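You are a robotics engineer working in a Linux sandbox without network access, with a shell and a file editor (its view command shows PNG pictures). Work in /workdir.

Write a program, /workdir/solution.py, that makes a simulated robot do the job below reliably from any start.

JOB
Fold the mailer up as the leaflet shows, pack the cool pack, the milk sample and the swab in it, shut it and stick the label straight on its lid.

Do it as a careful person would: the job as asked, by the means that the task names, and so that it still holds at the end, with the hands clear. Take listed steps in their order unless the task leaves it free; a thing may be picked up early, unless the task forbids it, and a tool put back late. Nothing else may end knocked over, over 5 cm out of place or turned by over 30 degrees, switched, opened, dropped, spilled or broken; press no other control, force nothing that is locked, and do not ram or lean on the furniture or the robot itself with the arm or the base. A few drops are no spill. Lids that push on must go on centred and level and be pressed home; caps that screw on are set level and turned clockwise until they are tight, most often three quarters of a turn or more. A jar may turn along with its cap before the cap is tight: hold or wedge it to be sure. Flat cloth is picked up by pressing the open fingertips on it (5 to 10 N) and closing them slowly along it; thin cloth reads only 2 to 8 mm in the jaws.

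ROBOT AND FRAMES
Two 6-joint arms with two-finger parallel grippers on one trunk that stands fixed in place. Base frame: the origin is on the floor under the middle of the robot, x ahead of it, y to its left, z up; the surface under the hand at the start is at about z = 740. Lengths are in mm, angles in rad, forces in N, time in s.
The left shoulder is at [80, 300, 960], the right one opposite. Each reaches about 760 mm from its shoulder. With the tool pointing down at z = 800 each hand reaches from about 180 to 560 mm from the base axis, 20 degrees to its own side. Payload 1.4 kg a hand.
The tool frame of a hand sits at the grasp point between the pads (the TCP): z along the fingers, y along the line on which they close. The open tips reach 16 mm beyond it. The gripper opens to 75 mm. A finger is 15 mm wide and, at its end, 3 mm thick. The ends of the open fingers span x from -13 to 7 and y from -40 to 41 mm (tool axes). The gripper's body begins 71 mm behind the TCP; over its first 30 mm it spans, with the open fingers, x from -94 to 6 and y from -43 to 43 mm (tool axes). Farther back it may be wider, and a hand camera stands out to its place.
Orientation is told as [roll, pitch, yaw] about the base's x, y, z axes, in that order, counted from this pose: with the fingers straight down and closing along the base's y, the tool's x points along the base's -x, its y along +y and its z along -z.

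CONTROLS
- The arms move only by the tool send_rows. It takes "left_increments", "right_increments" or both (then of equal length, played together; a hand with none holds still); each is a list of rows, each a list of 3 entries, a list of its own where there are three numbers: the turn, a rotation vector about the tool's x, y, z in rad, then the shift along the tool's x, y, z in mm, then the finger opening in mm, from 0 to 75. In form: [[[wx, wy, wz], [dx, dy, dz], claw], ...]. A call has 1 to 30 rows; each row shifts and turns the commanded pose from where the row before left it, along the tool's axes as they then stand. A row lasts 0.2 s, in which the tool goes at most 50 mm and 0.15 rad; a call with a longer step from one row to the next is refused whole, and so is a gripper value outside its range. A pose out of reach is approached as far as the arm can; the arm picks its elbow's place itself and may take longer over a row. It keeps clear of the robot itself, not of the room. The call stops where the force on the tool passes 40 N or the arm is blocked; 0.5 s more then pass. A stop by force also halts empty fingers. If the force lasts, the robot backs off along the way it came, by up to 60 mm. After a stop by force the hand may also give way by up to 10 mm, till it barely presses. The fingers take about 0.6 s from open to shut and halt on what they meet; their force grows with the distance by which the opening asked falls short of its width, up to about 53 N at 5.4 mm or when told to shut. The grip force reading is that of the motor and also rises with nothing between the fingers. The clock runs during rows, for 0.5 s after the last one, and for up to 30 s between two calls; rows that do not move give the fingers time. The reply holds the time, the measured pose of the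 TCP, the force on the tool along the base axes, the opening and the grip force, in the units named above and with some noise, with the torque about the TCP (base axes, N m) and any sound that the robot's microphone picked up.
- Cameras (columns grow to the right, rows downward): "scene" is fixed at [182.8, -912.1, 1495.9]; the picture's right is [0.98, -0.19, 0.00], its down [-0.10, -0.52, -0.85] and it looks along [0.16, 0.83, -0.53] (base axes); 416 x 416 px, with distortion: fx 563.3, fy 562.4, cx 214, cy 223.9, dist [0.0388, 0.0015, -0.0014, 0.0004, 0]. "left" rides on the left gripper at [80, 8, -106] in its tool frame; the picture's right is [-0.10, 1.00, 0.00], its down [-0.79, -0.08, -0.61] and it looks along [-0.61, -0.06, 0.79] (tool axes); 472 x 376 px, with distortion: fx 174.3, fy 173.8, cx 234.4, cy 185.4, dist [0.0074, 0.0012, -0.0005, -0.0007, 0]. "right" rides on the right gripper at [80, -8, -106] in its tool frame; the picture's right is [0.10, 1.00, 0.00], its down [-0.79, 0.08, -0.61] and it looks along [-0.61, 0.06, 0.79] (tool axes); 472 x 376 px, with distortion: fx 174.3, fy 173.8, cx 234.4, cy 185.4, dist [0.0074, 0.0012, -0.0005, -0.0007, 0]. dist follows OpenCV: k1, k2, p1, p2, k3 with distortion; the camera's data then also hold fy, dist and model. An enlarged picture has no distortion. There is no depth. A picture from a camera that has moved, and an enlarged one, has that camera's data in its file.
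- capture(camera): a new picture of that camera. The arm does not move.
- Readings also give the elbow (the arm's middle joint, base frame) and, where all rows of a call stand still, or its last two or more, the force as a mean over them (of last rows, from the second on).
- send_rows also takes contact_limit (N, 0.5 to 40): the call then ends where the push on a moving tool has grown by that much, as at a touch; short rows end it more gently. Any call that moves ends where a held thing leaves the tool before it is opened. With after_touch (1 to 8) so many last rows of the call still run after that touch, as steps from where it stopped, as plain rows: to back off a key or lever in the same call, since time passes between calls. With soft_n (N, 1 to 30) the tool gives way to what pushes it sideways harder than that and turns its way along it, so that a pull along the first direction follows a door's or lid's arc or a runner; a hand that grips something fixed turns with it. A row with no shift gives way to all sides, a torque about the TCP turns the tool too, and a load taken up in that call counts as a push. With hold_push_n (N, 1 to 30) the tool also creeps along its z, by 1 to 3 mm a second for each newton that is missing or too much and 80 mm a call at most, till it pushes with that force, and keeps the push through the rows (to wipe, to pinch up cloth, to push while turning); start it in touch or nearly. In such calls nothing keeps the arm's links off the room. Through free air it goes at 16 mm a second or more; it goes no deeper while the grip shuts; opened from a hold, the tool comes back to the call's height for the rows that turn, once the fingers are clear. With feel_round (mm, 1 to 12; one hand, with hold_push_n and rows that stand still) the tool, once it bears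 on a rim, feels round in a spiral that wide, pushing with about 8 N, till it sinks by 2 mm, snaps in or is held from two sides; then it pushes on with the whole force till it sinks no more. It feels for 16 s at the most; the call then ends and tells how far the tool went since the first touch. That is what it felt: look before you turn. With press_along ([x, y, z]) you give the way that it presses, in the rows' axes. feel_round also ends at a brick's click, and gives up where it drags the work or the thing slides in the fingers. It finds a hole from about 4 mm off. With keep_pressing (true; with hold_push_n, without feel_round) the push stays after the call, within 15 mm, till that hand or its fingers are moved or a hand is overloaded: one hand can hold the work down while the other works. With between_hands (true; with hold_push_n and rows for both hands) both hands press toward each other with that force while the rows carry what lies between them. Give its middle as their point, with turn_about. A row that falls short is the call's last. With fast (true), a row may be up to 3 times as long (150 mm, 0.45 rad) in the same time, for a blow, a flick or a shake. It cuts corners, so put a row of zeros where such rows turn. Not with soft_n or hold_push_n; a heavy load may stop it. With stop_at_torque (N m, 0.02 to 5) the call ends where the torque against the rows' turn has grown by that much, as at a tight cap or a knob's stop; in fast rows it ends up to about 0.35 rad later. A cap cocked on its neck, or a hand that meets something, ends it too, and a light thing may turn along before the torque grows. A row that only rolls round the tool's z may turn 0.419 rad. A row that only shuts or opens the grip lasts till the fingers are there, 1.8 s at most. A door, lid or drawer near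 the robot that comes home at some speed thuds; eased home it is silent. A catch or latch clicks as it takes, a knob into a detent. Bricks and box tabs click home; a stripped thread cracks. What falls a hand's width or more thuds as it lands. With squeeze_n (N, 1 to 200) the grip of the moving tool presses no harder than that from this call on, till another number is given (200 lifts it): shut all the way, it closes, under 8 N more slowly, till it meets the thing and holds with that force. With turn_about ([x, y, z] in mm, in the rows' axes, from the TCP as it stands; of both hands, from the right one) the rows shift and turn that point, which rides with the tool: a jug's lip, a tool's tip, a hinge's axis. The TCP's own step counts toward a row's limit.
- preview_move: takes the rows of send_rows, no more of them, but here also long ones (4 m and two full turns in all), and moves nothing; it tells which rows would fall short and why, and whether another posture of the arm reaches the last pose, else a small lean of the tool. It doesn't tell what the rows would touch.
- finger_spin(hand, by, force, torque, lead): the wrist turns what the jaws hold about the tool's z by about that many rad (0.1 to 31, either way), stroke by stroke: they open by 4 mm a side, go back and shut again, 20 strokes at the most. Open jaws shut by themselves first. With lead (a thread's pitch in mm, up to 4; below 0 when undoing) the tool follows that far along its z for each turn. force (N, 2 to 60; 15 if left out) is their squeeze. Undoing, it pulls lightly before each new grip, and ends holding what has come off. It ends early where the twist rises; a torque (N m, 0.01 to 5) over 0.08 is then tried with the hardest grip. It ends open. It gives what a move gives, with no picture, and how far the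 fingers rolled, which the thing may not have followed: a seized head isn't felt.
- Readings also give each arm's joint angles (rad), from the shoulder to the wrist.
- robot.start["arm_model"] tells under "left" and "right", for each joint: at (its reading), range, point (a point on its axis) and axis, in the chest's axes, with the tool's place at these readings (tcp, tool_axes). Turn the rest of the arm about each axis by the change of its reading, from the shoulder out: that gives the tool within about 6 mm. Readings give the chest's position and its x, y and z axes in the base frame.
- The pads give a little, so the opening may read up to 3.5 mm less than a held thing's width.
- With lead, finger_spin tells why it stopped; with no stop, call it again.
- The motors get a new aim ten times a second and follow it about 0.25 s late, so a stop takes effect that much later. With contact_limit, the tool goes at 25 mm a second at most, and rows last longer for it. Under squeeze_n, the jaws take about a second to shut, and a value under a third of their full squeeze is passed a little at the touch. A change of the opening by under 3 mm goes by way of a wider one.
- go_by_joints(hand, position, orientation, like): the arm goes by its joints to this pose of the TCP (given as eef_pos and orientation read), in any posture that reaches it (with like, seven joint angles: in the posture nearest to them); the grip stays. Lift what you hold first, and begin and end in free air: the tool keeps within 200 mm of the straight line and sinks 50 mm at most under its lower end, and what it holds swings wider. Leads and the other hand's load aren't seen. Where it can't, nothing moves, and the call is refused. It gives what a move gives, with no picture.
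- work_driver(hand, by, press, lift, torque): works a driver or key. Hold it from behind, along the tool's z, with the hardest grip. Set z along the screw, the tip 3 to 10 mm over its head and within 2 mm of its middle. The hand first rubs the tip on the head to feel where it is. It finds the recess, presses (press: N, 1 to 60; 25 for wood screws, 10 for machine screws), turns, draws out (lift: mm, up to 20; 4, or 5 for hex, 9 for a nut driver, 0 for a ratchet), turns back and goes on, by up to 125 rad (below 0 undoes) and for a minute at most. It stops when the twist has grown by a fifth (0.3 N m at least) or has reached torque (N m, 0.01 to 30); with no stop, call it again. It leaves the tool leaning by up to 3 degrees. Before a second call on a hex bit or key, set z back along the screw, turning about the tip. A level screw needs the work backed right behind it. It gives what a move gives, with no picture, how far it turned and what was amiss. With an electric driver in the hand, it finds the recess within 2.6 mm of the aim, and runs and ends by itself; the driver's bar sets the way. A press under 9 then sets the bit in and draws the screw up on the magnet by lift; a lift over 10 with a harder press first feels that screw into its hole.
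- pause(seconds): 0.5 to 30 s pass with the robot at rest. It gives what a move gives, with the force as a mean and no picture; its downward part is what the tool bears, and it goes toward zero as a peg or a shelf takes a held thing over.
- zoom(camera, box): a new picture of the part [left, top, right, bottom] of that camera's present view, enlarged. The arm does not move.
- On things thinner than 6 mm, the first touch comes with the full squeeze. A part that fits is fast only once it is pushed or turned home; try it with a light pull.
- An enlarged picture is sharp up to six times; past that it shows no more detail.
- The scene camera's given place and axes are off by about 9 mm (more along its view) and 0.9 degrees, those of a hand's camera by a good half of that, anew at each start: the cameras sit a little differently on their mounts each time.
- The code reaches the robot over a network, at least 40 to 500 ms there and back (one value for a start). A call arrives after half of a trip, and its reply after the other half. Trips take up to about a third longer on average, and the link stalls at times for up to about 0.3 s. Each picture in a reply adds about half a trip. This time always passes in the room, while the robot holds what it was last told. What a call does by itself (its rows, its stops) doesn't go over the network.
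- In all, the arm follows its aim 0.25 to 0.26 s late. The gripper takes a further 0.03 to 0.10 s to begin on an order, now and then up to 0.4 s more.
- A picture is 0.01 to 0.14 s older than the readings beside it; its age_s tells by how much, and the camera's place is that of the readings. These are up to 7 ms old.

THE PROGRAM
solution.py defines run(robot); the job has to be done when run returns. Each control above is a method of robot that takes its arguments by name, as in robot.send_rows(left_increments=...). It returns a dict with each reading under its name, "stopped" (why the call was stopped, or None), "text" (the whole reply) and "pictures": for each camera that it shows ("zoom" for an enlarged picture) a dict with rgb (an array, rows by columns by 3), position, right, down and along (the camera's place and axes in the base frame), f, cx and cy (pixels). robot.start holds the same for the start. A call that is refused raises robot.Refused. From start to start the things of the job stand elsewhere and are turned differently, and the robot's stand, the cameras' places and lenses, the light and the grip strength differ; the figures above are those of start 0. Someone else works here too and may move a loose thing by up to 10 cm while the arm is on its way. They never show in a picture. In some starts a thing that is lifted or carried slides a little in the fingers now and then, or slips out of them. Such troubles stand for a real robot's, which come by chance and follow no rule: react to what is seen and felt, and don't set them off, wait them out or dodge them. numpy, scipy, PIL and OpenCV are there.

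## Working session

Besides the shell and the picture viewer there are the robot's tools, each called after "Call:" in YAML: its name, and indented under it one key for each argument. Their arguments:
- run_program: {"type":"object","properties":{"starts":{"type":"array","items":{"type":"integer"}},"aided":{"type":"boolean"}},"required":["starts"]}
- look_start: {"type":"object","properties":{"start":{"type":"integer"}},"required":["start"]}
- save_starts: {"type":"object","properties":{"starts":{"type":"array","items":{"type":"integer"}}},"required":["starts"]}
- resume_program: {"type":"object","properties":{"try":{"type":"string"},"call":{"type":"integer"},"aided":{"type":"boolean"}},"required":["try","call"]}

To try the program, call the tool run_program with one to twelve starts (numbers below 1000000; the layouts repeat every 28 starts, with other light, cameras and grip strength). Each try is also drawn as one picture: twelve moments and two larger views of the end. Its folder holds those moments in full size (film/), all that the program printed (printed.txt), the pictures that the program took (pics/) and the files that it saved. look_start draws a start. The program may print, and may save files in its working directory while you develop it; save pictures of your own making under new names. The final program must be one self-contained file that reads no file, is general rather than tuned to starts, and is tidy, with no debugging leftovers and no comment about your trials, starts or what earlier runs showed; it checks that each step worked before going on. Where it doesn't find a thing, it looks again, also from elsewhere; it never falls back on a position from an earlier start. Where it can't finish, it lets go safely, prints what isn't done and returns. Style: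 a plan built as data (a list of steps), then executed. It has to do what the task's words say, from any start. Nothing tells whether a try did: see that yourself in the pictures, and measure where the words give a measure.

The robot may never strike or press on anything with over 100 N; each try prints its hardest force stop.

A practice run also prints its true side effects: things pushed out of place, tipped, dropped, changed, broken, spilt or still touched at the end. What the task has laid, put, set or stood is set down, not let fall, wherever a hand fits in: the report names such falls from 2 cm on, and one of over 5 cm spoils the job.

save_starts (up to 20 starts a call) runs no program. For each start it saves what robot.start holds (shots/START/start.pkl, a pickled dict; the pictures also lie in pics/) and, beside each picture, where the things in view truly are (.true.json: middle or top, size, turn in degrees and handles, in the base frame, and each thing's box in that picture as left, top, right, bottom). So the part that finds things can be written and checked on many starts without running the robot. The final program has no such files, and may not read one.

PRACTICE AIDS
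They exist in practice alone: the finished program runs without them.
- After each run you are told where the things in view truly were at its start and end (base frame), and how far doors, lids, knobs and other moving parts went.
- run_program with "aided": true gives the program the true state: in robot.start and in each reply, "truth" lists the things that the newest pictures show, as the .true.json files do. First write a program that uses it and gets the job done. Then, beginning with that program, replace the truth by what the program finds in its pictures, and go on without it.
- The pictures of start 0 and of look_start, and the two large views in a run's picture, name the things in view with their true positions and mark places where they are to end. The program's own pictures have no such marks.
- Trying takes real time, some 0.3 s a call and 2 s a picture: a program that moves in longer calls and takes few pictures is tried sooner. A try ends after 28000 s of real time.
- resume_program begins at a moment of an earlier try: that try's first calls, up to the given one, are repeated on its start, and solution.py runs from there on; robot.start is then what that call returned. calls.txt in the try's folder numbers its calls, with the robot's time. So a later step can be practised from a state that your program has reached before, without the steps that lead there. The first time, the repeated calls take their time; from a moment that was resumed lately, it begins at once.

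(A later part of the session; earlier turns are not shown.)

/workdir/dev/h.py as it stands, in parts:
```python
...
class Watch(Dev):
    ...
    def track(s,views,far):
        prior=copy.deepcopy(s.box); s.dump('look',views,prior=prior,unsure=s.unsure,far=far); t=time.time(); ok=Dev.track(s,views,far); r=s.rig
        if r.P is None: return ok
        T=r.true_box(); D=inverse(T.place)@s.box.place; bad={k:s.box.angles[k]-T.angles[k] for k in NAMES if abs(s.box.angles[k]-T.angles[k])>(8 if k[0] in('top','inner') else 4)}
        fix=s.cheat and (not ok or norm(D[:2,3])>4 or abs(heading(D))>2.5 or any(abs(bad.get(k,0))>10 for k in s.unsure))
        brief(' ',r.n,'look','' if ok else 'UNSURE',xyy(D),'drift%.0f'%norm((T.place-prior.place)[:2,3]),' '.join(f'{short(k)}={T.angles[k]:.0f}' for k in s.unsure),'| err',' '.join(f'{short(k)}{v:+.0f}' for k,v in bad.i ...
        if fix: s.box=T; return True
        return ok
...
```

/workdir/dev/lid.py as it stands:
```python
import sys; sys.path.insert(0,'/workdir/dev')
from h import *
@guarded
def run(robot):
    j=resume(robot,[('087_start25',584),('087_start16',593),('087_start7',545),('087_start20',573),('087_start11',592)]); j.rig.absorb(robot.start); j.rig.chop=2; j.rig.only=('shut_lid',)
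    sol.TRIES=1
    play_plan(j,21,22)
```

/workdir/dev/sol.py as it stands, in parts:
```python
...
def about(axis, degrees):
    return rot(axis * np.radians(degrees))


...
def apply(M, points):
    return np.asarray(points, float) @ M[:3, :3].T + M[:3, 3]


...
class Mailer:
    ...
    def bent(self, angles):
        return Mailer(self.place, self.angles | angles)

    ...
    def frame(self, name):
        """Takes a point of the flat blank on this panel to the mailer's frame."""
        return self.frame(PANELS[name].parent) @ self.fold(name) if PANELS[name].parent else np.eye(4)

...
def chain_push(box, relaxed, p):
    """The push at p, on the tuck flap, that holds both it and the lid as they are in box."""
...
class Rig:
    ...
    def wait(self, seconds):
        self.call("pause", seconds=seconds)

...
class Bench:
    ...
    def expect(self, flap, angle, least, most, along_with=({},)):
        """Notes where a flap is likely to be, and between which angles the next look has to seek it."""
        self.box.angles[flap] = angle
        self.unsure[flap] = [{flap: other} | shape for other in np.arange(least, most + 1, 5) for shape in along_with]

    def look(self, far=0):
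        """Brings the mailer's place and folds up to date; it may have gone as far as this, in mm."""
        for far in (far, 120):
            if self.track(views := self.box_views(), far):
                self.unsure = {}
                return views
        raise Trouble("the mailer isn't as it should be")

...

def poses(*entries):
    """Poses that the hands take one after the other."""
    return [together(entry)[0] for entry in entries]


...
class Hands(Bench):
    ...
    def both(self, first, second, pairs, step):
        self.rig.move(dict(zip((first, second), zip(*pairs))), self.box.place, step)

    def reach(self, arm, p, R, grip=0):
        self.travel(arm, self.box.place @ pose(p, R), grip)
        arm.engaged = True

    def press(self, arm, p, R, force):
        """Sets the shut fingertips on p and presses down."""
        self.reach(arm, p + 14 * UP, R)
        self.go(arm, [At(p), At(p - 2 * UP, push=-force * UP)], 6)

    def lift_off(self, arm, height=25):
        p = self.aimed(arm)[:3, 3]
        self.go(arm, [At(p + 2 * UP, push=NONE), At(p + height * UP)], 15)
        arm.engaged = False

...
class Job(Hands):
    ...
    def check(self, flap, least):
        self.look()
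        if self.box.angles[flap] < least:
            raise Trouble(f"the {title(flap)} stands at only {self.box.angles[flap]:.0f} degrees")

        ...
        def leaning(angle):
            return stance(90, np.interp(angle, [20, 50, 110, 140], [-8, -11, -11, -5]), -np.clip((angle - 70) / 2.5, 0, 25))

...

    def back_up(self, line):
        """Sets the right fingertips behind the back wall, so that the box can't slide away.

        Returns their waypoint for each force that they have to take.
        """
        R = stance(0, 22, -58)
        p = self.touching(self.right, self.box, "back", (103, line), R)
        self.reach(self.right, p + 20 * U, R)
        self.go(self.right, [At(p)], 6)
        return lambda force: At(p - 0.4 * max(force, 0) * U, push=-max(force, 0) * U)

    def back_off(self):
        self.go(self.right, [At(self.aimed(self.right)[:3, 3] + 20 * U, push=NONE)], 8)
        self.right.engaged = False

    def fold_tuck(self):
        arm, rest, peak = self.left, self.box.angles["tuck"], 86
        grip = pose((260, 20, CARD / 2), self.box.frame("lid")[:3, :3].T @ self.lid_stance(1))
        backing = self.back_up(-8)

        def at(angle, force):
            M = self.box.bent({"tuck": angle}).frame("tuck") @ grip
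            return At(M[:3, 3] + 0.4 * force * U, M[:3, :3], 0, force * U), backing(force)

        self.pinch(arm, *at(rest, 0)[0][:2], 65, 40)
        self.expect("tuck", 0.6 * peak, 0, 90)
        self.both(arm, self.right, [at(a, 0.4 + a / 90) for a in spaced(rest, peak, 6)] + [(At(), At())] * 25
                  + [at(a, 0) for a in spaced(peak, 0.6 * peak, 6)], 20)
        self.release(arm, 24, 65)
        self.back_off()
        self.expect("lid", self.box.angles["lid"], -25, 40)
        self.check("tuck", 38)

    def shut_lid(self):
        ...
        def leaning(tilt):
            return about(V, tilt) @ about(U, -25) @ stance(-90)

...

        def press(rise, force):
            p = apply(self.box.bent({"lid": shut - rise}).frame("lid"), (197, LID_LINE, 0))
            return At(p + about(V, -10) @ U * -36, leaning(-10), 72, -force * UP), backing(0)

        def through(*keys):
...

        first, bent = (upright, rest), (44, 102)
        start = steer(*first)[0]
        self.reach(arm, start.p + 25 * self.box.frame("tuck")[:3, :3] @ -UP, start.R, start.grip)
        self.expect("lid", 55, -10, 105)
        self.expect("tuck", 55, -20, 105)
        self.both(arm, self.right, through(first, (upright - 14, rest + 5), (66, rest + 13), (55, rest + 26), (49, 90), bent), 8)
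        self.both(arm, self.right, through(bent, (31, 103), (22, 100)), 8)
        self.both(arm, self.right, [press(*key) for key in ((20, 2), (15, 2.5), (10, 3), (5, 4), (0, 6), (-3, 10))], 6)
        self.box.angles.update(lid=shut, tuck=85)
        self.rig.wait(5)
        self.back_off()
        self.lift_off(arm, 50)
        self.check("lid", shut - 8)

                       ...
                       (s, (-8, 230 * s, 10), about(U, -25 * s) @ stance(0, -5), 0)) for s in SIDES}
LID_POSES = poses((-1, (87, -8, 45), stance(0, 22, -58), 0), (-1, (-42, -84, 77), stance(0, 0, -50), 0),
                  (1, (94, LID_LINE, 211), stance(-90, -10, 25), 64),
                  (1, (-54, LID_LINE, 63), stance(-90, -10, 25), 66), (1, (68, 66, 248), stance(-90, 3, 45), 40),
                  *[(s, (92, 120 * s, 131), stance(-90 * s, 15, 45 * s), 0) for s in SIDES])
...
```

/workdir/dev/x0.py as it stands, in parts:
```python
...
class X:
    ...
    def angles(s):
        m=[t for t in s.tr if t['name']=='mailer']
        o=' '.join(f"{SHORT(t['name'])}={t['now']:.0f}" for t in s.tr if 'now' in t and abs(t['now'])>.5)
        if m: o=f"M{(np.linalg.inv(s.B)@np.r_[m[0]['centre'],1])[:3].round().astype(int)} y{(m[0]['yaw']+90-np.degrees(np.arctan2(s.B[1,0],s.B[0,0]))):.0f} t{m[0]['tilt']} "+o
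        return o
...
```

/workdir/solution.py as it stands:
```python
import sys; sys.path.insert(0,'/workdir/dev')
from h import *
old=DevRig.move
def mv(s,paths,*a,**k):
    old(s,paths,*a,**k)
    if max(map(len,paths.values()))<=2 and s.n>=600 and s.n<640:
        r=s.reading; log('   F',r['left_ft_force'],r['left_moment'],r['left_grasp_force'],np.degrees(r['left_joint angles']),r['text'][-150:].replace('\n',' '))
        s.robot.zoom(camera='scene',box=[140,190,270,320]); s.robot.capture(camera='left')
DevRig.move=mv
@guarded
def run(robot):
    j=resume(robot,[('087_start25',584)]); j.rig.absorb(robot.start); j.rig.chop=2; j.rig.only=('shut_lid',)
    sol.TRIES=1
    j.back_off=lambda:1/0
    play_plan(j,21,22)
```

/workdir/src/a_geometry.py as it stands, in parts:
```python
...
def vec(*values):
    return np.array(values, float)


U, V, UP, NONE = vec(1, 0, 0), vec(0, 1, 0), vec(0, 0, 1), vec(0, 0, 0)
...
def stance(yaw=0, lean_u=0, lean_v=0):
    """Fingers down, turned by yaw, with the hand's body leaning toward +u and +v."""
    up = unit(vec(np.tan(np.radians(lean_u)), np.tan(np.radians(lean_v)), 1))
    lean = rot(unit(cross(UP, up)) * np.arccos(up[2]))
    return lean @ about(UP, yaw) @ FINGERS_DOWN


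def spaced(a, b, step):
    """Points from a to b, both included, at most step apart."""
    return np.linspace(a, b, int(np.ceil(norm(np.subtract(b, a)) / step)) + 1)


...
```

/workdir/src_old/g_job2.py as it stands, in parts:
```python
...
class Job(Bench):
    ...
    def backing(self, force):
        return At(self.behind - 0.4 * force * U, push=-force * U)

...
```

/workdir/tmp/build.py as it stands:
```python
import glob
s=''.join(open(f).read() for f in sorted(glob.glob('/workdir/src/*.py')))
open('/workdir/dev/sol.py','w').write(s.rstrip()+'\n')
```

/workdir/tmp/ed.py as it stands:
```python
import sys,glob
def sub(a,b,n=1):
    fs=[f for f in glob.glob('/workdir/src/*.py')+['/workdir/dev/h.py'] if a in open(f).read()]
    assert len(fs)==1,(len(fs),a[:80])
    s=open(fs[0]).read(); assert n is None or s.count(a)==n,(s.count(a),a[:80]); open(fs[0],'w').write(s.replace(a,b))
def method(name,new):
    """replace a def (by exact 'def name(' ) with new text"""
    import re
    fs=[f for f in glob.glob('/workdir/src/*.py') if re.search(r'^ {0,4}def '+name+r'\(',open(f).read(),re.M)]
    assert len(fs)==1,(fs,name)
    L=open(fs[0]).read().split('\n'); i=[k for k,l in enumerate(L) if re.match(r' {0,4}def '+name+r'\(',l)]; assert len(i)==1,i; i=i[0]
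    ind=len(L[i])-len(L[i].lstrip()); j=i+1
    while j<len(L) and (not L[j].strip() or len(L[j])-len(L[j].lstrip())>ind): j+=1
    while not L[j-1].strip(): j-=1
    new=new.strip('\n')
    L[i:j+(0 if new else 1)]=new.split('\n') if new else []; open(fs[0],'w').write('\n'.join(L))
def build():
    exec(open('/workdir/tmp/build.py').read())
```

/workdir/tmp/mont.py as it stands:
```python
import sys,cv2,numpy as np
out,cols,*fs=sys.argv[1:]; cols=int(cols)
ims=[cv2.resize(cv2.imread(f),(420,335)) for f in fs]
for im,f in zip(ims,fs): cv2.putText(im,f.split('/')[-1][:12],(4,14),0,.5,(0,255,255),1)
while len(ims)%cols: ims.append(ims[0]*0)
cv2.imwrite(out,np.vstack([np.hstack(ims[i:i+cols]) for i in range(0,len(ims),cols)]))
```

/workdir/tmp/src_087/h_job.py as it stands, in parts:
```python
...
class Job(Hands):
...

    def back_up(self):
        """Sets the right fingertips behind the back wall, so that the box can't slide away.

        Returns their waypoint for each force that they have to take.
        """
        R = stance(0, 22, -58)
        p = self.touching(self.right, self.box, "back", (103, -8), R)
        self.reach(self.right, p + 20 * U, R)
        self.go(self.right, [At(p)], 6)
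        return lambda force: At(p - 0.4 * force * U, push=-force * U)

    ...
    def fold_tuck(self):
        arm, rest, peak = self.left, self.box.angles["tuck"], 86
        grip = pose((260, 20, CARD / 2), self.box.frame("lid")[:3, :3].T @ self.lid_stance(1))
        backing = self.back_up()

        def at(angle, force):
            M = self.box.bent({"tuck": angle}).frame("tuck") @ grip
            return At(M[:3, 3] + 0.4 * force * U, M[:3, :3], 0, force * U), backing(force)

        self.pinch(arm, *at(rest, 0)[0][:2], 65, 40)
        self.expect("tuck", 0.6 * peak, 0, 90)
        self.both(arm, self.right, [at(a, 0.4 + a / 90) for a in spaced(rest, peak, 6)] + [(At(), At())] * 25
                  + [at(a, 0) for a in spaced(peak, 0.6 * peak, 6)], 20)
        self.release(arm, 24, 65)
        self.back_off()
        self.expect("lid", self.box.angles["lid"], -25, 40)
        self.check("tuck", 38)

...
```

Call:
resume_program:
  try: "087_start25"
  call: 584
  aided: true

```text
start 25: the program ran to its end; ended at 1132 s after 0 calls; force stops 0; side effects: none; picture: runs/091_start25/film.png
truly, at the start (base frame, mm): mailer middle [430.0, 83.0, 741.0], turned -113.0 degrees; cool pack middle [614.0, 325.0, 750.0], turned 0.0 degrees; mailer inside top [434.0, 81.0, 743.0], turned -113.0 degrees; milk sample middle [425.0, 420.0, 757.0], turned -167.0 degrees; swab middle [504.0, 513.0, 748.0], turned 65.0 degrees; label middle [509.0, -223.0, 815.0], turned -116.0 degrees; black lead middle [388.0, -430.0, 743.0]; mailer left front ear middle [393.0, 222.0, 741.0], turned to -0.0 degrees (shut 90.0, open 0.0); red lead middle [388.0, -540.0, 743.0]; black plug middle [507.0, -396.0, 746.0], turned -90.0 degrees; mailer left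 inner wall middle [503.0, 257.0, 741.0], turned to 0.0 degrees (shut 90.0, open 0.0); mailer left wall top middle [490.0, 226.0, 741.0], turned to 0.0 degrees (shut 90.0, open 0.0); mailer left outer wall middle [477.0, 195.0, 741.0], turned to -0.0 degrees (shut 90.0, open 0.0); black plug middle [507.0, -464.0, 746.0], turned -90.0 degrees; mailer front wall middle [348.0, 117.0, 741.0], turned to 0.0 degrees (shut 90.0, open 0.0); red plug middle [507.0, -506.0, 746.0], turned -90.0 degrees
truly, at the end (base frame, mm): mailer middle [335.0, 21.0, 741.0], turned -97.0 degrees; cool pack middle [332.0, -4.0, 753.0], turned -6.0 degrees; mailer inside top [339.0, 21.0, 743.0], turned -97.0 degrees; milk sample middle [338.0, 57.0, 760.0], turned 3.0 degrees; swab middle [330.0, 9.0, 771.0], turned -47.0 degrees; label middle [509.0, -223.0, 815.0], turned -116.0 degrees; mailer right lid wing middle [373.0, -63.0, 863.0], turned to 92.5 degrees (shut 90.0, open 0.0); mailer left lid wing middle [393.0, 93.0, 863.0], turned to 92.4 degrees (shut 90.0, open 0.0); mailer right wall top middle [324.0, -66.0, 802.0], turned to 92.5 degrees (shut 90.0, open 0.0); mailer left wall top middle [347.0, 109.0, 802.0], turned to 91.7 degrees (shut 90.0, open 0.0); mailer right outer wall middle [324.0, -69.0, 772.0], turned to 89.5 degrees (shut 90.0, open 0.0); mailer left outer wall middle [347.0, 112.0, 772.0], turned to 89.5 degrees (shut 90.0, open 0.0); mailer right back ear middle [360.0, -70.0, 773.0], turned to 89.5 degrees (shut 90.0, open 0.0); mailer right inner wall middle [325.0, -62.0, 772.0], turned to 86.8 degrees (shut 90.0, open 0.0); mailer right front ear middle [289.0, -61.0, 773.0], turned to 89.5 degrees (shut 90.0, open 0.0); mailer left front ear middle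 [311.0, 113.0, 773.0], turned to 89.5 degrees (shut 90.0, open 0.0)
truly, parts that move: mailer left front ear turns from 90 (shut) to 0 (open) degrees: -0 at the start, -0 to 89.5 on the way, 89.5 at the end; mailer left inner wall turns from 90 (shut) to 0 (open) degrees: 0 at the start, 0 to 0 on the way, 0 at the end; mailer left wall top turns from 90 (shut) to 0 (open) degrees: 0 at the start, 0 to 91.7 on the way, 91.7 at the end; mailer left outer wall turns from 90 (shut) to 0 (open) degrees: -0 at the start, -0 to 89.5 on the way, 89.5 at the end; mailer front wall turns from 90 (shut) to 0 (open) degrees: 0 at the start, 0 to 0 on the way, 0 at the end; mailer right lid wing turns from 90 (shut) to 0 (open) degrees: 92.5 at the start, 92.5 to 92.5 on the way, 92.5 at the end; mailer left lid wing turns from 90 (shut) to 0 (open) degrees: 92.4 at the start, 92.4 to 92.4 on the way, 92.4 at the end; mailer right wall top turns from 90 (shut) to 0 (open) degrees: 92.5 at the start, 92.5 to 92.5 on the way, 92.5 at the end
```

```bash
cd /workdir; tail -18 runs/091*/log.txt | cut -c1-200; ls runs/091*/pics; python tmp/mont.py /tmp/m.png 4 $(ls runs/091*/pics/*zoom.png | tail -4) $(ls runs/091*/pics/*left.png | tail -4)
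```

```text
## from ('087_start25', 584)
## CRASH AttributeError: Can't get local object 'run.<locals>.<lambda>' @ save:82 < play_plan:121 < run:15 < run:138
642_zoom.json
642_zoom.pngls: cannot access 'runs/091*/pics/*left.png': No such file or directory
```

View /tmp/m.png

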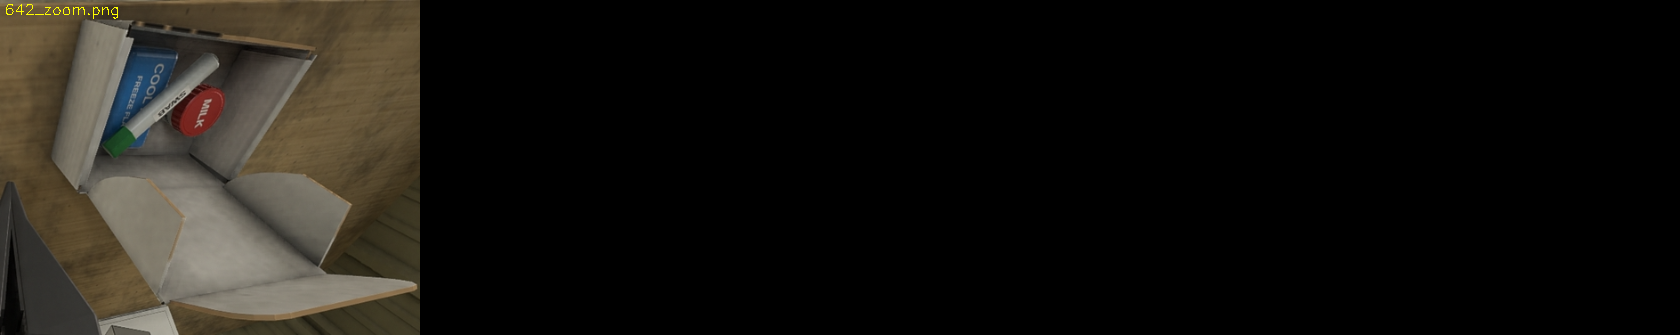

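```bash
cd /workdir; sed -i 's/    j.back_off=lambda:1\/0/    Watch.back_off=lambda s:1\/0/' solution.py
```

```text
(no output)
```

Call:
resume_program:
  try: "087_start25"
  call: 584
  aided: true

```text
start 25: the program ran to its end; ended at 1181 s after 37 calls; force stops 0; side effects: ms box lid is still touched; ms box flap is still touched; picture: runs/092_start25/film.png
truly, at the start (base frame, mm): mailer middle [430.0, 83.0, 741.0], turned -113.0 degrees; cool pack middle [614.0, 325.0, 750.0], turned 0.0 degrees; mailer inside top [434.0, 81.0, 743.0], turned -113.0 degrees; milk sample middle [425.0, 420.0, 757.0], turned -167.0 degrees; swab middle [504.0, 513.0, 748.0], turned 65.0 degrees; label middle [509.0, -223.0, 815.0], turned -116.0 degrees; black lead middle [388.0, -430.0, 743.0]; mailer left front ear middle [393.0, 222.0, 741.0], turned to -0.0 degrees (shut 90.0, open 0.0); red lead middle [388.0, -540.0, 743.0]; black plug middle [507.0, -396.0, 746.0], turned -90.0 degrees; mailer left inner wall middle [503.0, 257.0, 741.0], turned to 0.0 degrees (shut 90.0, open 0.0); mailer left wall top middle [490.0, 226.0, 741.0], turned to 0.0 degrees (shut 90.0, open 0.0); mailer left outer wall middle [477.0, 195.0, 741.0], turned to -0.0 degrees (shut 90.0, open 0.0); black plug middle [507.0, -464.0, 746.0], turned -90.0 degrees; mailer front wall middle [348.0, 117.0, 741.0], turned to 0.0 degrees (shut 90.0, open 0.0); red plug middle [507.0, -506.0, 746.0], turned -90.0 degrees
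truly, at the end (base frame, mm): mailer middle [333.0, 21.0, 741.0], turned -98.0 degrees; label middle [509.0, -223.0, 815.0], turned -116.0 degrees; mailer back wall middle [395.0, 13.0, 772.0], turned to 84.9 degrees (shut 90.0, open 0.0); mailer tuck flap middle [264.0, 31.0, 800.0], turned to 48.4 degrees (shut 90.0, open 0.0); mailer lid middle [341.0, 20.0, 810.0], turned to 87.4 degrees (shut 90.0, open 0.0); mailer front wall middle [273.0, 30.0, 772.0], turned to 85.7 degrees (shut 90.0, open 0.0); mailer right back ear middle [357.0, -70.0, 773.0], turned to 89.5 degrees (shut 90.0, open 0.0); mailer right lid wing middle [326.0, -57.0, 788.0], turned to 92.4 degrees (shut 90.0, open 0.0); mailer left lid wing middle [348.0, 99.0, 788.0], turned to 92.3 degrees (shut 90.0, open 0.0); mailer left wall top middle [345.0, 108.0, 802.0], turned to 91.6 degrees (shut 90.0, open 0.0); mailer right wall top middle [321.0, -66.0, 802.0], turned to 92.5 degrees (shut 90.0, open 0.0); mailer right inner wall middle [322.0, -62.0, 772.0], turned to 86.8 degrees (shut 90.0, open 0.0); mailer left front ear middle [311.0, 113.0, 773.0], turned to 89.5 degrees (shut 90.0, open 0.0); mailer right outer wall middle [321.0, -69.0, 772.0], turned to 89.5 degrees (shut 90.0, open 0.0); mailer left inner wall middle [345.0, 104.0, 772.0], turned to 87.7 degrees (shut 90.0, open 0.0); mailer left outer wall middle [346.0, 112.0, 772.0], turned to 89.5 degrees (shut 90.0, open 0.0)
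truly, parts that move: mailer left front ear turns from 90 (shut) to 0 (open) degrees: -0 at the start, -0 to 89.5 on the way, 89.5 at the end; mailer left inner wall turns from 90 (shut) to 0 (open) degrees: 0 at the start, 0 to 87.7 on the way, 87.7 at the end; mailer left wall top turns from 90 (shut) to 0 (open) degrees: 0 at the start, 0 to 91.7 on the way, 91.6 at the end; mailer left outer wall turns from 90 (shut) to 0 (open) degrees: -0 at the start, -0 to 89.5 on the way, 89.5 at the end; mailer front wall turns from 90 (shut) to 0 (open) degrees: 0 at the start, 0 to 85.7 on the way, 85.7 at the end; mailer right lid wing turns from 90 (shut) to 0 (open) degrees: 92.5 at the start, 92.4 to 92.5 on the way, 92.4 at the end; mailer left lid wing turns from 90 (shut) to 0 (open) degrees: 92.4 at the start, 92.3 to 92.4 on the way, 92.3 at the end; mailer right wall top turns from 90 (shut) to 0 (open) degrees: 92.5 at the start, 92.5 to 92.5 on the way, 92.5 at the end
```

```bash
cd /workdir; tail -18 runs/092*/log.txt | cut -c1-200; python tmp/mont.py /tmp/m.png 4 $(ls runs/092*/pics/*zoom.png | tail -4) $(ls runs/092*/pics/*left.png | tail -4)
```

```text
597 mv l[-12 -8 129]e[2 0 3]g48.3 r[70 -9 44]e[0 -1 -0] | lid=47 tuck=92
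598 mv l[-9 -8 122]e[4 0 3]g48.3 r[69 -9 43]e[-0 -1 -1] | lid=49 tuck=101
599 mv l[-8 -8 116]e[4 0 3]g48.3 r[69 -8 43]e[0 -0 -1] | lid=52 tuck=109
600 mv l[-13 -8 107]e[4 0 3]g48.3 r[69 -9 42]e[-0 -1 -2] | lid=58 tuck=111
 F [-1.0, -2.4, 2.8] [0.08, 0.19, 0.05] 1.4 [47.1 12.6 0 121.3 19.8 80.9 -53.3] .396, -2.793] chest position: [-0.1, -0.2, 960.0] chest axes: [[1.0, 0.0, 0.0], [0.0, 1.0, 0.0], [0.0, 0.0, 1.0]] stops 
601 mv l[-16 -8 97]e[5 0 3]g48.3 r[69 -9 43]e[-0 -1 -2] | lid=65 tuck=113
 F [-0.6, -1.0, 1.7] [0.04, 0.16, -0.04] 0.9 [49.9 10.7 0 129.1 9 86.3 -52.9] .396, -2.793] chest position: [-0.1, -0.2, 960.0] chest axes: [[1.0, 0.0, 0.0], [0.0, 1.0, 0.0], [0.0, 0.0, 1.0]] stops so
602 mv l[-19 -8 90]e[5 -0 4]g48.3 r[69 -9 43]e[-0 -1 -1] | lid=69
 F [-1.0, -3.3, 0.3] [0.1, 0.16, 0.09] 0.9 [51.9 9.9 0 134.5 0.8 89.8 -53.1] .396, -2.793] chest position: [-0.1, -0.2, 960.0] chest axes: [[1.0, 0.0, 0.0], [0.0, 1.0, 0.0], [0.0, 0.0, 1.0]] stops so 
603 mv l[-22 -9 85]e[5 -1 6]g48.2 r[68 -10 42]e[-1 -2 -2] | lid=73
 F [-1.7, 0.8, 4.1] [0.05, 0.22, -0.06] 1.3 [54.4 10 0 138.8 -6.6 94.5 -53 ] .396, -2.793] chest position: [-0.1, -0.2, 960.0] chest axes: [[1.0, 0.0, 0.0], [0.0, 1.0, 0.0], [0.0, 0.0, 1.0]] stops so 
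604 mv l[-37 -10 81]e[5 -2 4]g71.9 r[71 -9 43]e[0 -1 -1] | M(-1,-1,-1) lid=75 tuck=70
 F [1.0, -0.5, 3.1] [0.0, -0.1, -0.06] 1.0 [48.3 14.5 0 124.2 18.2 78.3 -51.2] .396, -2.793] chest position: [-0.1, -0.2, 960.0] chest axes: [[1.0, 0.0, 0.0], [0.0, 1.0, 0.0], [0.0, 0.0, 1.0]] stops s
605 mv l[-40 -9 67]e[5 -1 3]d14g71.8 r[71 -9 43]e[0 -1 -1] | M(-1,-1,-1) lid=87 tuck=50
 F [-3.6, 2.8, 5.5] [-0.05, -0.28, -0.03] 0.1 [48.5 16.1 0 126.1 15 78.2 -51.1] 2.793] chest position: [-0.2, -0.2, 960.0] chest axes: [[1.0, 0.0, 0.0001], [0.0, 1.0, 0.0], [-0.0001, 0.0, 1.0]] stops 
606 mv l[-44 -7 60]e[2 1 6]d24g71.8 r[71 -9 44]e[0 -1 -1] | M(-1,-1,-1) 
 F [-3.1, 5.0, 29.7] [-0.06, -0.11, -0.18] 0.5 [48.7 16.7 0 127.1 13.8 78.3 -51 ] chest position: [-0.4, -0.1, 960.0] chest axes: [[1.0, 0.0, 0.0004], [0.0, 1.0, -0.0001], [-0.0004, 0.0001, 1.0]] stop
## CRASH ZeroDivisionError: division by zero @ <lambda>:14 < shut_lid:2053 < perform:2113 < play_plan:123 < run:15 < run:138
```

View /tmp/m.png

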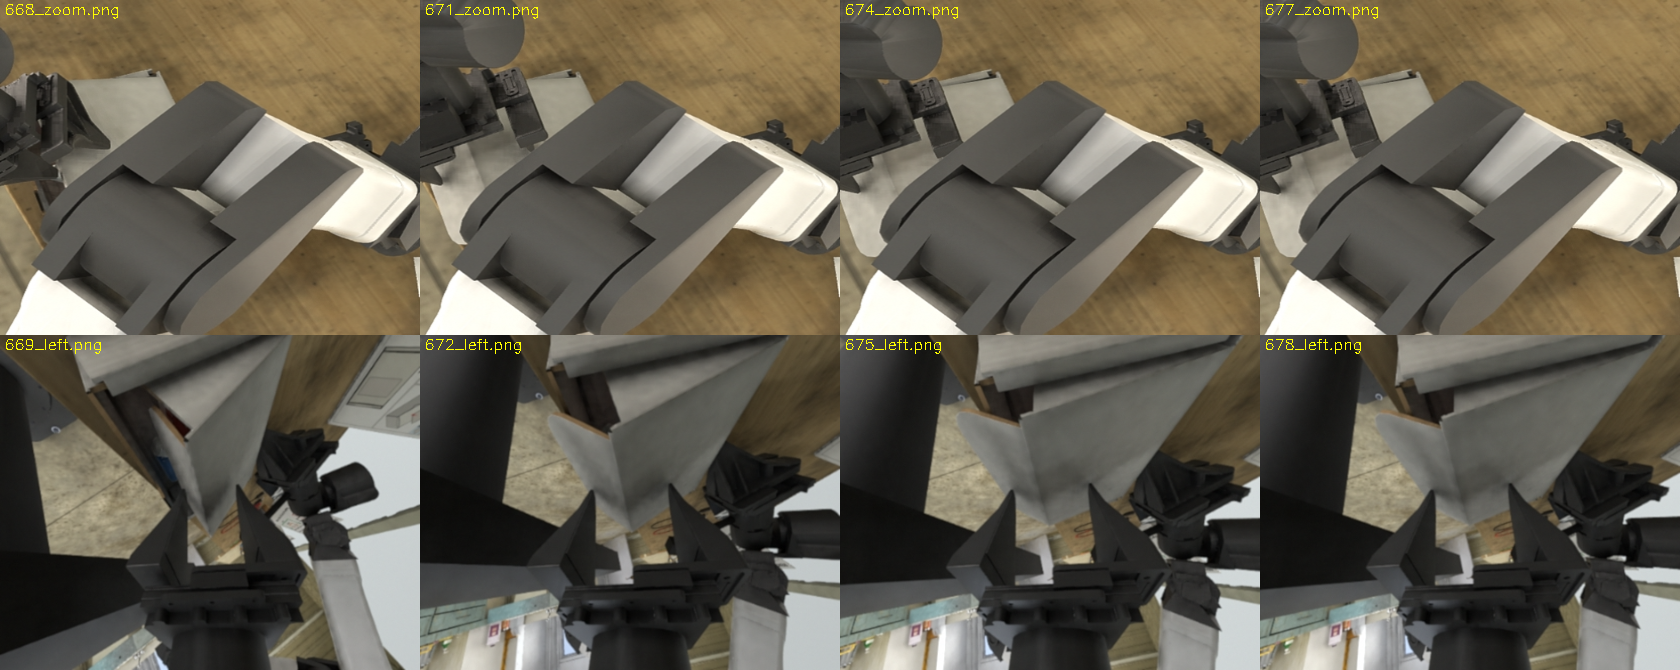

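```bash
cd /workdir/tmp; cat > e.py <<'E'
from ed import *
sub('''        def press(rise, force):
            p = apply(self.box.bent({"lid": shut - rise}).frame("lid"), (197, LID_LINE, 0))
            return At(p + about(V, -10) @ U * -36, leaning(-10), 72, -force * UP), backing(0)
''','''        def press(rise, tilt, across, down):
            p = apply(self.box.bent({"lid": shut - rise}).frame("lid"), (198, LID_LINE, 0))
            return At(p - about(V, tilt) @ U * 24, leaning(tilt), 48, across * U - down * UP), backing(across)
''')
sub('''[press(*key) for key in ((20, 2), (15, 2.5), (10, 3), (5, 4), (0, 6), (-3, 10))], 6)''','''[press(17, -20, 3, 3), press(12, -9, 1, 3), press(7, -1, 0, 3), press(3, 4, 0, 4),
                                    press(0, 6, 0, 6), press(-2, 6, 0, 8)], 5)''')
build()
E
python e.py; cd ..; cp dev/lid.py solution.py
```

```text
(no output)
```

Call:
resume_program:
  try: "087_start25"
  call: 584
  aided: true

```text
start 25: the program ran to its end; ended at 1191 s after 35 calls; force stops 0; side effects: none; picture: runs/093_start25/film.png
truly, at the start (base frame, mm): mailer middle [430.0, 83.0, 741.0], turned -113.0 degrees; cool pack middle [614.0, 325.0, 750.0], turned 0.0 degrees; mailer inside top [434.0, 81.0, 743.0], turned -113.0 degrees; milk sample middle [425.0, 420.0, 757.0], turned -167.0 degrees; swab middle [504.0, 513.0, 748.0], turned 65.0 degrees; label middle [509.0, -223.0, 815.0], turned -116.0 degrees; black lead middle [388.0, -430.0, 743.0]; mailer left front ear middle [393.0, 222.0, 741.0], turned to -0.0 degrees (shut 90.0, open 0.0); red lead middle [388.0, -540.0, 743.0]; black plug middle [507.0, -396.0, 746.0], turned -90.0 degrees; mailer left inner wall middle [503.0, 257.0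, 741.0], turned to 0.0 degrees (shut 90.0, open 0.0); mailer left wall top middle [490.0, 226.0, 741.0], turned to 0.0 degrees (shut 90.0, open 0.0); mailer left outer wall middle [477.0, 195.0, 741.0], turned to -0.0 degrees (shut 90.0, open 0.0); black plug middle [507.0, -464.0, 746.0], turned -90.0 degrees; mailer front wall middle [348.0, 117.0, 741.0], turned to 0.0 degrees (shut 90.0, open 0.0); red plug middle [507.0, -506.0, 746.0], turned -90.0 degrees
truly, at the end (base frame, mm): mailer middle [332.0, 21.0, 741.0], turned -98.0 degrees; cool pack middle [329.0, -4.0, 753.0], turned -6.0 degrees; mailer inside top [336.0, 21.0, 743.0], turned -98.0 degrees; milk sample middle [336.0, 58.0, 760.0], turned 2.0 degrees; swab middle [329.0, 11.0, 771.0], turned -48.0 degrees; label middle [509.0, -223.0, 815.0], turned -116.0 degrees; mailer left wall top middle [344.0, 108.0, 802.0], turned to 91.6 degrees (shut 90.0, open 0.0); black lead middle [388.0, -430.0, 743.0]; mailer left front ear middle [309.0, 113.0, 773.0], turned to 89.5 degrees (shut 90.0, open 0.0); mailer left outer wall middle [344.0, 112.0, 772.0], turned to 89.5 degrees (shut 90.0, open 0.0); mailer left inner wall middle [343.0, 105.0, 772.0], turned to 87.7 degrees (shut 90.0, open 0.0); mailer right wall top middle [320.0, -65.0, 802.0], turned to 92.5 degrees (shut 90.0, open 0.0); mailer left lid wing middle [350.0, 98.0, 777.0], turned to 92.3 degrees (shut 90.0, open 0.0); mailer left back ear middle [379.0, 104.0, 773.0], turned to 89.5 degrees (shut 90.0, open 0.0); label feeder middle [543.0, -239.0, 777.0], turned -116.0 degrees; mailer right back ear middle [355.0, -70.0, 773.0], turned to 89.5 degrees (shut 90.0, open 0.0)
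truly, parts that move: mailer left front ear turns from 90 (shut) to 0 (open) degrees: -0 at the start, -0 to 89.5 on the way, 89.5 at the end; mailer left inner wall turns from 90 (shut) to 0 (open) degrees: 0 at the start, 0 to 87.7 on the way, 87.7 at the end; mailer left wall top turns from 90 (shut) to 0 (open) degrees: 0 at the start, 0 to 91.7 on the way, 91.6 at the end; mailer left outer wall turns from 90 (shut) to 0 (open) degrees: -0 at the start, -0 to 89.5 on the way, 89.5 at the end; mailer front wall turns from 90 (shut) to 0 (open) degrees: 0 at the start, 0 to 84.8 on the way, 84.8 at the end; mailer right lid wing turns from 90 (shut) to 0 (open) degrees: 92.5 at the start, 92.4 to 92.5 on the way, 92.4 at the end; mailer left lid wing turns from 90 (shut) to 0 (open) degrees: 92.4 at the start, 92.3 to 92.4 on the way, 92.3 at the end; mailer right wall top turns from 90 (shut) to 0 (open) degrees: 92.5 at the start, 92.5 to 92.5 on the way, 92.5 at the end
```

```bash
cd /workdir; tail -18 runs/093*/log.txt | cut -c1-200
```

```text
593 shut_lid l[10 -9 176]e[5 -1 3]g47.7 r[71 -8 44]e[0 -0 -0] | lid=26 tuck=67
594 shut_lid l[-2 -9 162]e[3 -1 2]g48.1 r[71 -8 45]e[0 -0 0] | lid=34 tuck=72
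595 shut_lid l[-9 -9 149]e[3 -1 3]g48.0 r[71 -8 44]e[0 -0 -0] | lid=39 tuck=77
596 shut_lid l[-12 -8 138]e[1 -0 2]g48.0 r[70 -8 44]e[0 -0 0] | lid=44 tuck=84
597 shut_lid l[-11 -8 129]e[3 0 4]g48.1 r[70 -9 43]e[0 -1 -1] | lid=46 tuck=92
598 shut_lid l[-8 -9 122]e[5 -1 3]g48.1 r[70 -8 43]e[0 -0 -1] | tuck=104
599 shut_lid l[-6 -8 116]e[6 -0 3]g48.1 r[69 -9 43]e[-0 -1 -1] | lid=48 tuck=112
600 shut_lid l[-11 -9 108]e[6 -1 4]g48.1 r[69 -9 43]e[-0 -1 -1] | lid=55 tuck=114
601 shut_lid l[-15 -9 97]e[6 -1 4]g48.1 r[69 -9 43]e[-0 -1 -1] | lid=62 tuck=116
602 shut_lid l[-17 -9 92]e[7 -1 5]g48.0 r[69 -9 43]e[-0 -1 -1] | lid=65
603 shut_lid l[-21 -10 86]e[6 -2 6]g48.0 r[67 -10 43]e[-2 -2 -1] | lid=67
604 shut_lid l[-25 -10 80]e[7 -2 4]g48.3 r[70 -10 42]e[-1 -2 -2] | M(-2,-1,-1) lid=77 tuck=106
605 shut_lid l[-30 -10 70]e[5 -2 1]g47.9 r[72 -10 44]e[1 -2 -1] | M(-2,-2,-1) lid=91 tuck=86
606 shut_lid l[-30 -8 64]e[6 -0 1]g47.7 r[72 -10 44]e[1 -2 -1] | M(-2,-2,-1) lid=98 tuck=81
608 back_off r[92 -10 45]e[1 -2 1] | M(-2,-1,-0) 
## 615 look (-1.2,-0.2,0.2) drift3 lid=98 tuck=81 | err tuck-4 lfe-9 lbe+13 
===== 615 end t=1186 cpu=4
## END cpu4 floor=0 front=85 back=85 lid=98 tuck=81 lfe=90 lbe=90 lw=92 lo=90 lt=92 li=88 rfe=90 rbe=90 rw=92 ro=90 rt=92 ri=87 cool(0.5,-25.2,2.0) milk(-1.2,37.2,10.0) swab(-1.6,-10.3,-40.0) labe(209
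```

```bash
cd /workdir/tmp; grep -n "def stance" -A8 ../src/a_geometry.py; cat > e.py <<'E'
from ed import *
method('shut_lid','''
    def raise_lid(self):
        """Sweeps a lid that has sprung half open upright again, by the tuck flap's edge."""
        edges = [apply(self.box.bent({"lid": lid}).frame("tuck"), (294, LID_LINE, 0)) - 24 * UP
                 for lid in spaced(self.box.angles["lid"], -18, 6)]
        backing = self.back_up()
        self.reach(self.left, edges[0] - 22 * U, astride(0))
        self.expect_lid(5)
        self.both(self.left, self.right, [(At(p, push=U), backing(1)) for p in edges] + [(At(), At())] * 12
                  + [(At(edges[-1] - 70 * U, push=NONE), backing(0))], 8)
        self.lift_off(self.left, 40)
        self.back_off()
        self.look()

    def expect_lid(self, angle):
        self.expect("lid", angle, -20, 105, [{"tuck": tuck} for tuck in (-10, 20, 50, 80)])
        self.expect("tuck", 50, -45, 105)

    def tuck_in(self):
        """One finger steers the tuck flap in, without sliding on it; the other then presses the lid down.

        A push on the flap only bends it where the lid's own spring stands against it.
        """
        arm, relaxed, shut = self.left, self.box.bent({}), 180 - self.box.angles["back"]
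        upright, rest, backing = shut - relaxed.angles["lid"], relaxed.angles["tuck"], self.back_up()

        def steer(rise, tuck):
            box, tilt = relaxed.bent({"lid": shut - rise, "tuck": tuck}), min(rise - 53, -5)
            p = apply(box.frame("tuck"), (274, LID_LINE, 0))
            push = chain_push(box, relaxed, p)
            return At(p + about(V, tilt) @ U * 24 + push * (0.4, 0.4, 0.1), astride(tilt), 48, push), backing(push[0])

        def press(rise, tilt, across, down):
            p = apply(relaxed.bent({"lid": shut - rise}).frame("lid"), (198, LID_LINE, 0))
            return At(p - about(V, tilt) @ U * 24, astride(tilt), 48, across * U - down * UP), backing(across)

        keys = [(upright, rest), (upright - 14, rest + 5), (66, rest + 13), (55, rest + 26), (49, 90),
                (44, 102), (31, 102), (22, 99)]
        path = [steer(*key) for a, b in zip(keys, keys[1:]) for key in np.linspace(a, b, 5)[1:]]
        path += [press(*key) for key in ((17, -20, 3, 3), (12, -9, 1, 3), (7, -1, 0, 3), (3, 4, 0, 4),
                                         (0, 6, 0, 6), (-2, 6, 0, 8))]
        start = steer(*keys[0])[0]
        self.reach(arm, start.p - 25 * relaxed.frame("tuck")[:3, 2], start.R, start.grip)
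        self.expect_lid(55)
        self.both(arm, self.right, path, 6)
        self.rig.wait(5)
        self.back_off()

    def shut_lid(self):
        edge = apply(self.box.frame("tuck"), (294, 0, 0))
        if edge[2] < 55 and edge[0] > -66:
            self.press(self.left, apply(self.box.frame("lid"), (215, LID_LINE, 0)), astride(0), 3)
            self.expect_lid(55)
            self.go(self.left, [At(vec(-30, LID_LINE, 60), push=-8 * UP)] + [At()] * 25, 5)
        else:
            if self.box.angles["lid"] > 20:
                self.raise_lid()
            if self.box.angles["tuck"] < 38:
                self.fold_tuck()
            self.tuck_in()
        self.lift_off(self.left, 110)
        self.check("lid", 172 - self.box.angles["back"])
''')
sub('def back_up(self, line):','def back_up(self):')
sub('(103, line), R)','(103, LID_LINE), R)')
sub('backing = self.back_up(-8)','backing = self.back_up()')
sub('''def poses(*entries):''','''def astride(tilt):
    """The left hand's stance across the lid's front edge."""
    return about(V, tilt) @ about(U, -25) @ stance(-90)


def poses(*entries):''')
sub('''LID_POSES = poses((-1, (87, -8, 45), stance(0, 22, -58), 0), (-1, (-42, -84, 77), stance(0, 0, -50), 0),
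                  (1, (94, LID_LINE, 211), stance(-90, -10, 25), 64),
                  (1, (-54, LID_LINE, 63), stance(-90, -10, 25), 66), (1, (68, 66, 248), stance(-90, 3, 45), 40),''','''LID_POSES = poses((-1, (87, LID_LINE, 45), stance(0, 22, -58), 0), (1, (93, LID_LINE, 225), astride(-5), 48),
                  (1, (-27, LID_LINE, 79), astride(-31), 48), (1, (68, 66, 248), stance(-90, 3, 45), 40),''')
build()
E
python e.py; cd ..; cat dev/full.py; cat tmp/ready.py | head -80
```

```text
110:def stance(yaw=0, lean_u=0, lean_v=0):
111-    """Fingers down, turned by yaw, with the hand's body leaning toward +u and +v."""
112-    up = unit(vec(np.tan(np.radians(lean_u)), np.tan(np.radians(lean_v)), 1))
113-    lean = rot(unit(cross(UP, up)) * np.arccos(up[2]))
114-    return lean @ about(UP, yaw) @ FINGERS_DOWN
115-
116-
117-def spaced(a, b, step):
118-    """Points from a to b, both included, at most step apart."""
import sys; sys.path.insert(0,'/workdir/dev')
from h import *
@guarded
def run(robot):
    play_plan(begin(robot,cls=Watch))
import sys; sys.path.insert(0,'/workdir/dev')
from dry import *
L=pickle.load(open('/workdir/tmp/layouts.pkl','rb'))
EDGE={k:e for e,ks in {100:[2],150:[1,4,5,13,24,26,27],200:[0,7,10,11,12,17,18,19,20,21],250:[3,6,8,14,15,22,23,25],300:[9,16]}.items() for k in ks}
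LY={18:15,2:-164,20:-171,22:-50,25:-9,9:-65}
def layout(s):
    j=make('055_start22'); r=j.rig; r.gauge=np.eye(4); r.things={}; r.absorb({'truth':list(L[s].values())}); j.box=Mailer(r.P)
    for a in j.arm.values(): a.faults=FAULTS_USUAL.copy(); a.aim=pose((330,300*a.side,950),stance())
    r.reading=r.robot.rd()
    for a in j.arm.values(): r.take_stock(a)
    j.items={n:r.true_thing(n) for n in ITEMS}; j.label=r.true_thing('label'); j.edge=EDGE[s]; j.leaflet=on_table(j.edge+485,LY.get(s,-80),0); return j
if __name__=='__main__':
  for s in map(int,sys.argv[1:]):
    try: j=layout(s)
    except KeyError as e: print('==',s,'missing',e); continue
    s0=Job.slide; c0=Job.carry; cur=[0]
    def slide(j,route): s0(j,route); print(f' #{cur[0]}S'+re.sub(r'\.\d','',xyy(route[-1])),end='')
    def carry(j,n,g):
        c0(j,n,g)
        if j.items[n][2,3]<741: print(f' #{cur[0]}C',n[:4],end='')
    g0=Job.grasp_for
    def gf(j,n,G):
        f=g0(j,n,G)
        if not f: print(' DRAW',end=''); return f
        g,p=f; th=j.obstacles(n); print(' g%.0f'%j.left.gap(p@g,ITEMS[n].width+8,cKDTree(th[th[:,2]>p[2,3]+1])),end=''); return g,p
    Dry.grasp_for=gf; Dry.slide=slide; Dry.carry=carry; t=time.process_time(); print('==',s,'e',j.edge,re.sub(r'\.\d','',xyy(j.box.place)),end='')
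    for cur[0],st in list(enumerate(PLAN))[2:int(os.environ.get('N',99))]:
        try:
            if st.needs: j.make_ready(st.needs)
            P=j.box.place; st.action(j,*st.arguments)
            if P is not j.box.place: print(f' #{cur[0]}M'+re.sub(r'\.\d','',xyy(j.box.place)),end='')
        except Trouble: print(f'\n    FAIL #{cur[0]}',re.sub(r':\d+','',blame())[4:150],end=''); break
    print(' cpu',round(time.process_time()-t),flush=True)
```

```bash
cd /workdir/tmp; sed -i 's/^    cheat=1$/    cheat=0/' ../dev/h.py; sed -i "s/'FIX'\*bool(fix))/'BAD'*bool(bad_))/; s/        fix=s.cheat and (not ok/        bad_=(not ok/" ../dev/h.py; sed -i 's/        if fix: s.box=T; return True/        if bad_ and s.cheat: s.box=T; return True/' ../dev/h.py; grep -n "bad_" ../dev/h.py | cut -c1-150; (python ready.py 18 & python ready.py 21; wait); cp ../dev/full.py ../solution.py
```

```text
108:        bad_=(not ok or norm(D[:2,3])>4 or abs(heading(D))>2.5 or any(abs(bad.get(k,0))>10 for k in s.unsure))
109:        brief(' ',r.n,'look','' if ok else 'UNSURE',xyy(D),'drift%.0f'%norm((T.place-prior.place)[:2,3]),' '.join(f'{short(k)}={T.angles[k]:.0f}' 
110:        if bad_ and s.cheat: s.box=T; return True
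== 21 e 200 (354,-102,-1) #13S(370,15,0) #13M(370,15,0) #14M(370,15,0) g9 g4 g7 #22S(380,0,20) #22M(380,0,20) cpu 60
== 18 e 200 (497,70,-167) g40 #2C milk g40 #2C swab #2S(471,59,154) #2S(446,48,115) #2S(420,37,77) #2S(395,26,38) #4S(370,15,0) #12S(360,15,0) #13M(360,15,0) #14M(360,15,0) g9 g4 g7 cpu 67
```

```bash
cd /workdir/tmp; nohup sh -c 'python ready.py 2 13 14 15 16 19 20 22 23 24 25 26 27 > dryA.txt 2>&1' >/dev/null 2>&1 &
```

```text
(no output)
```

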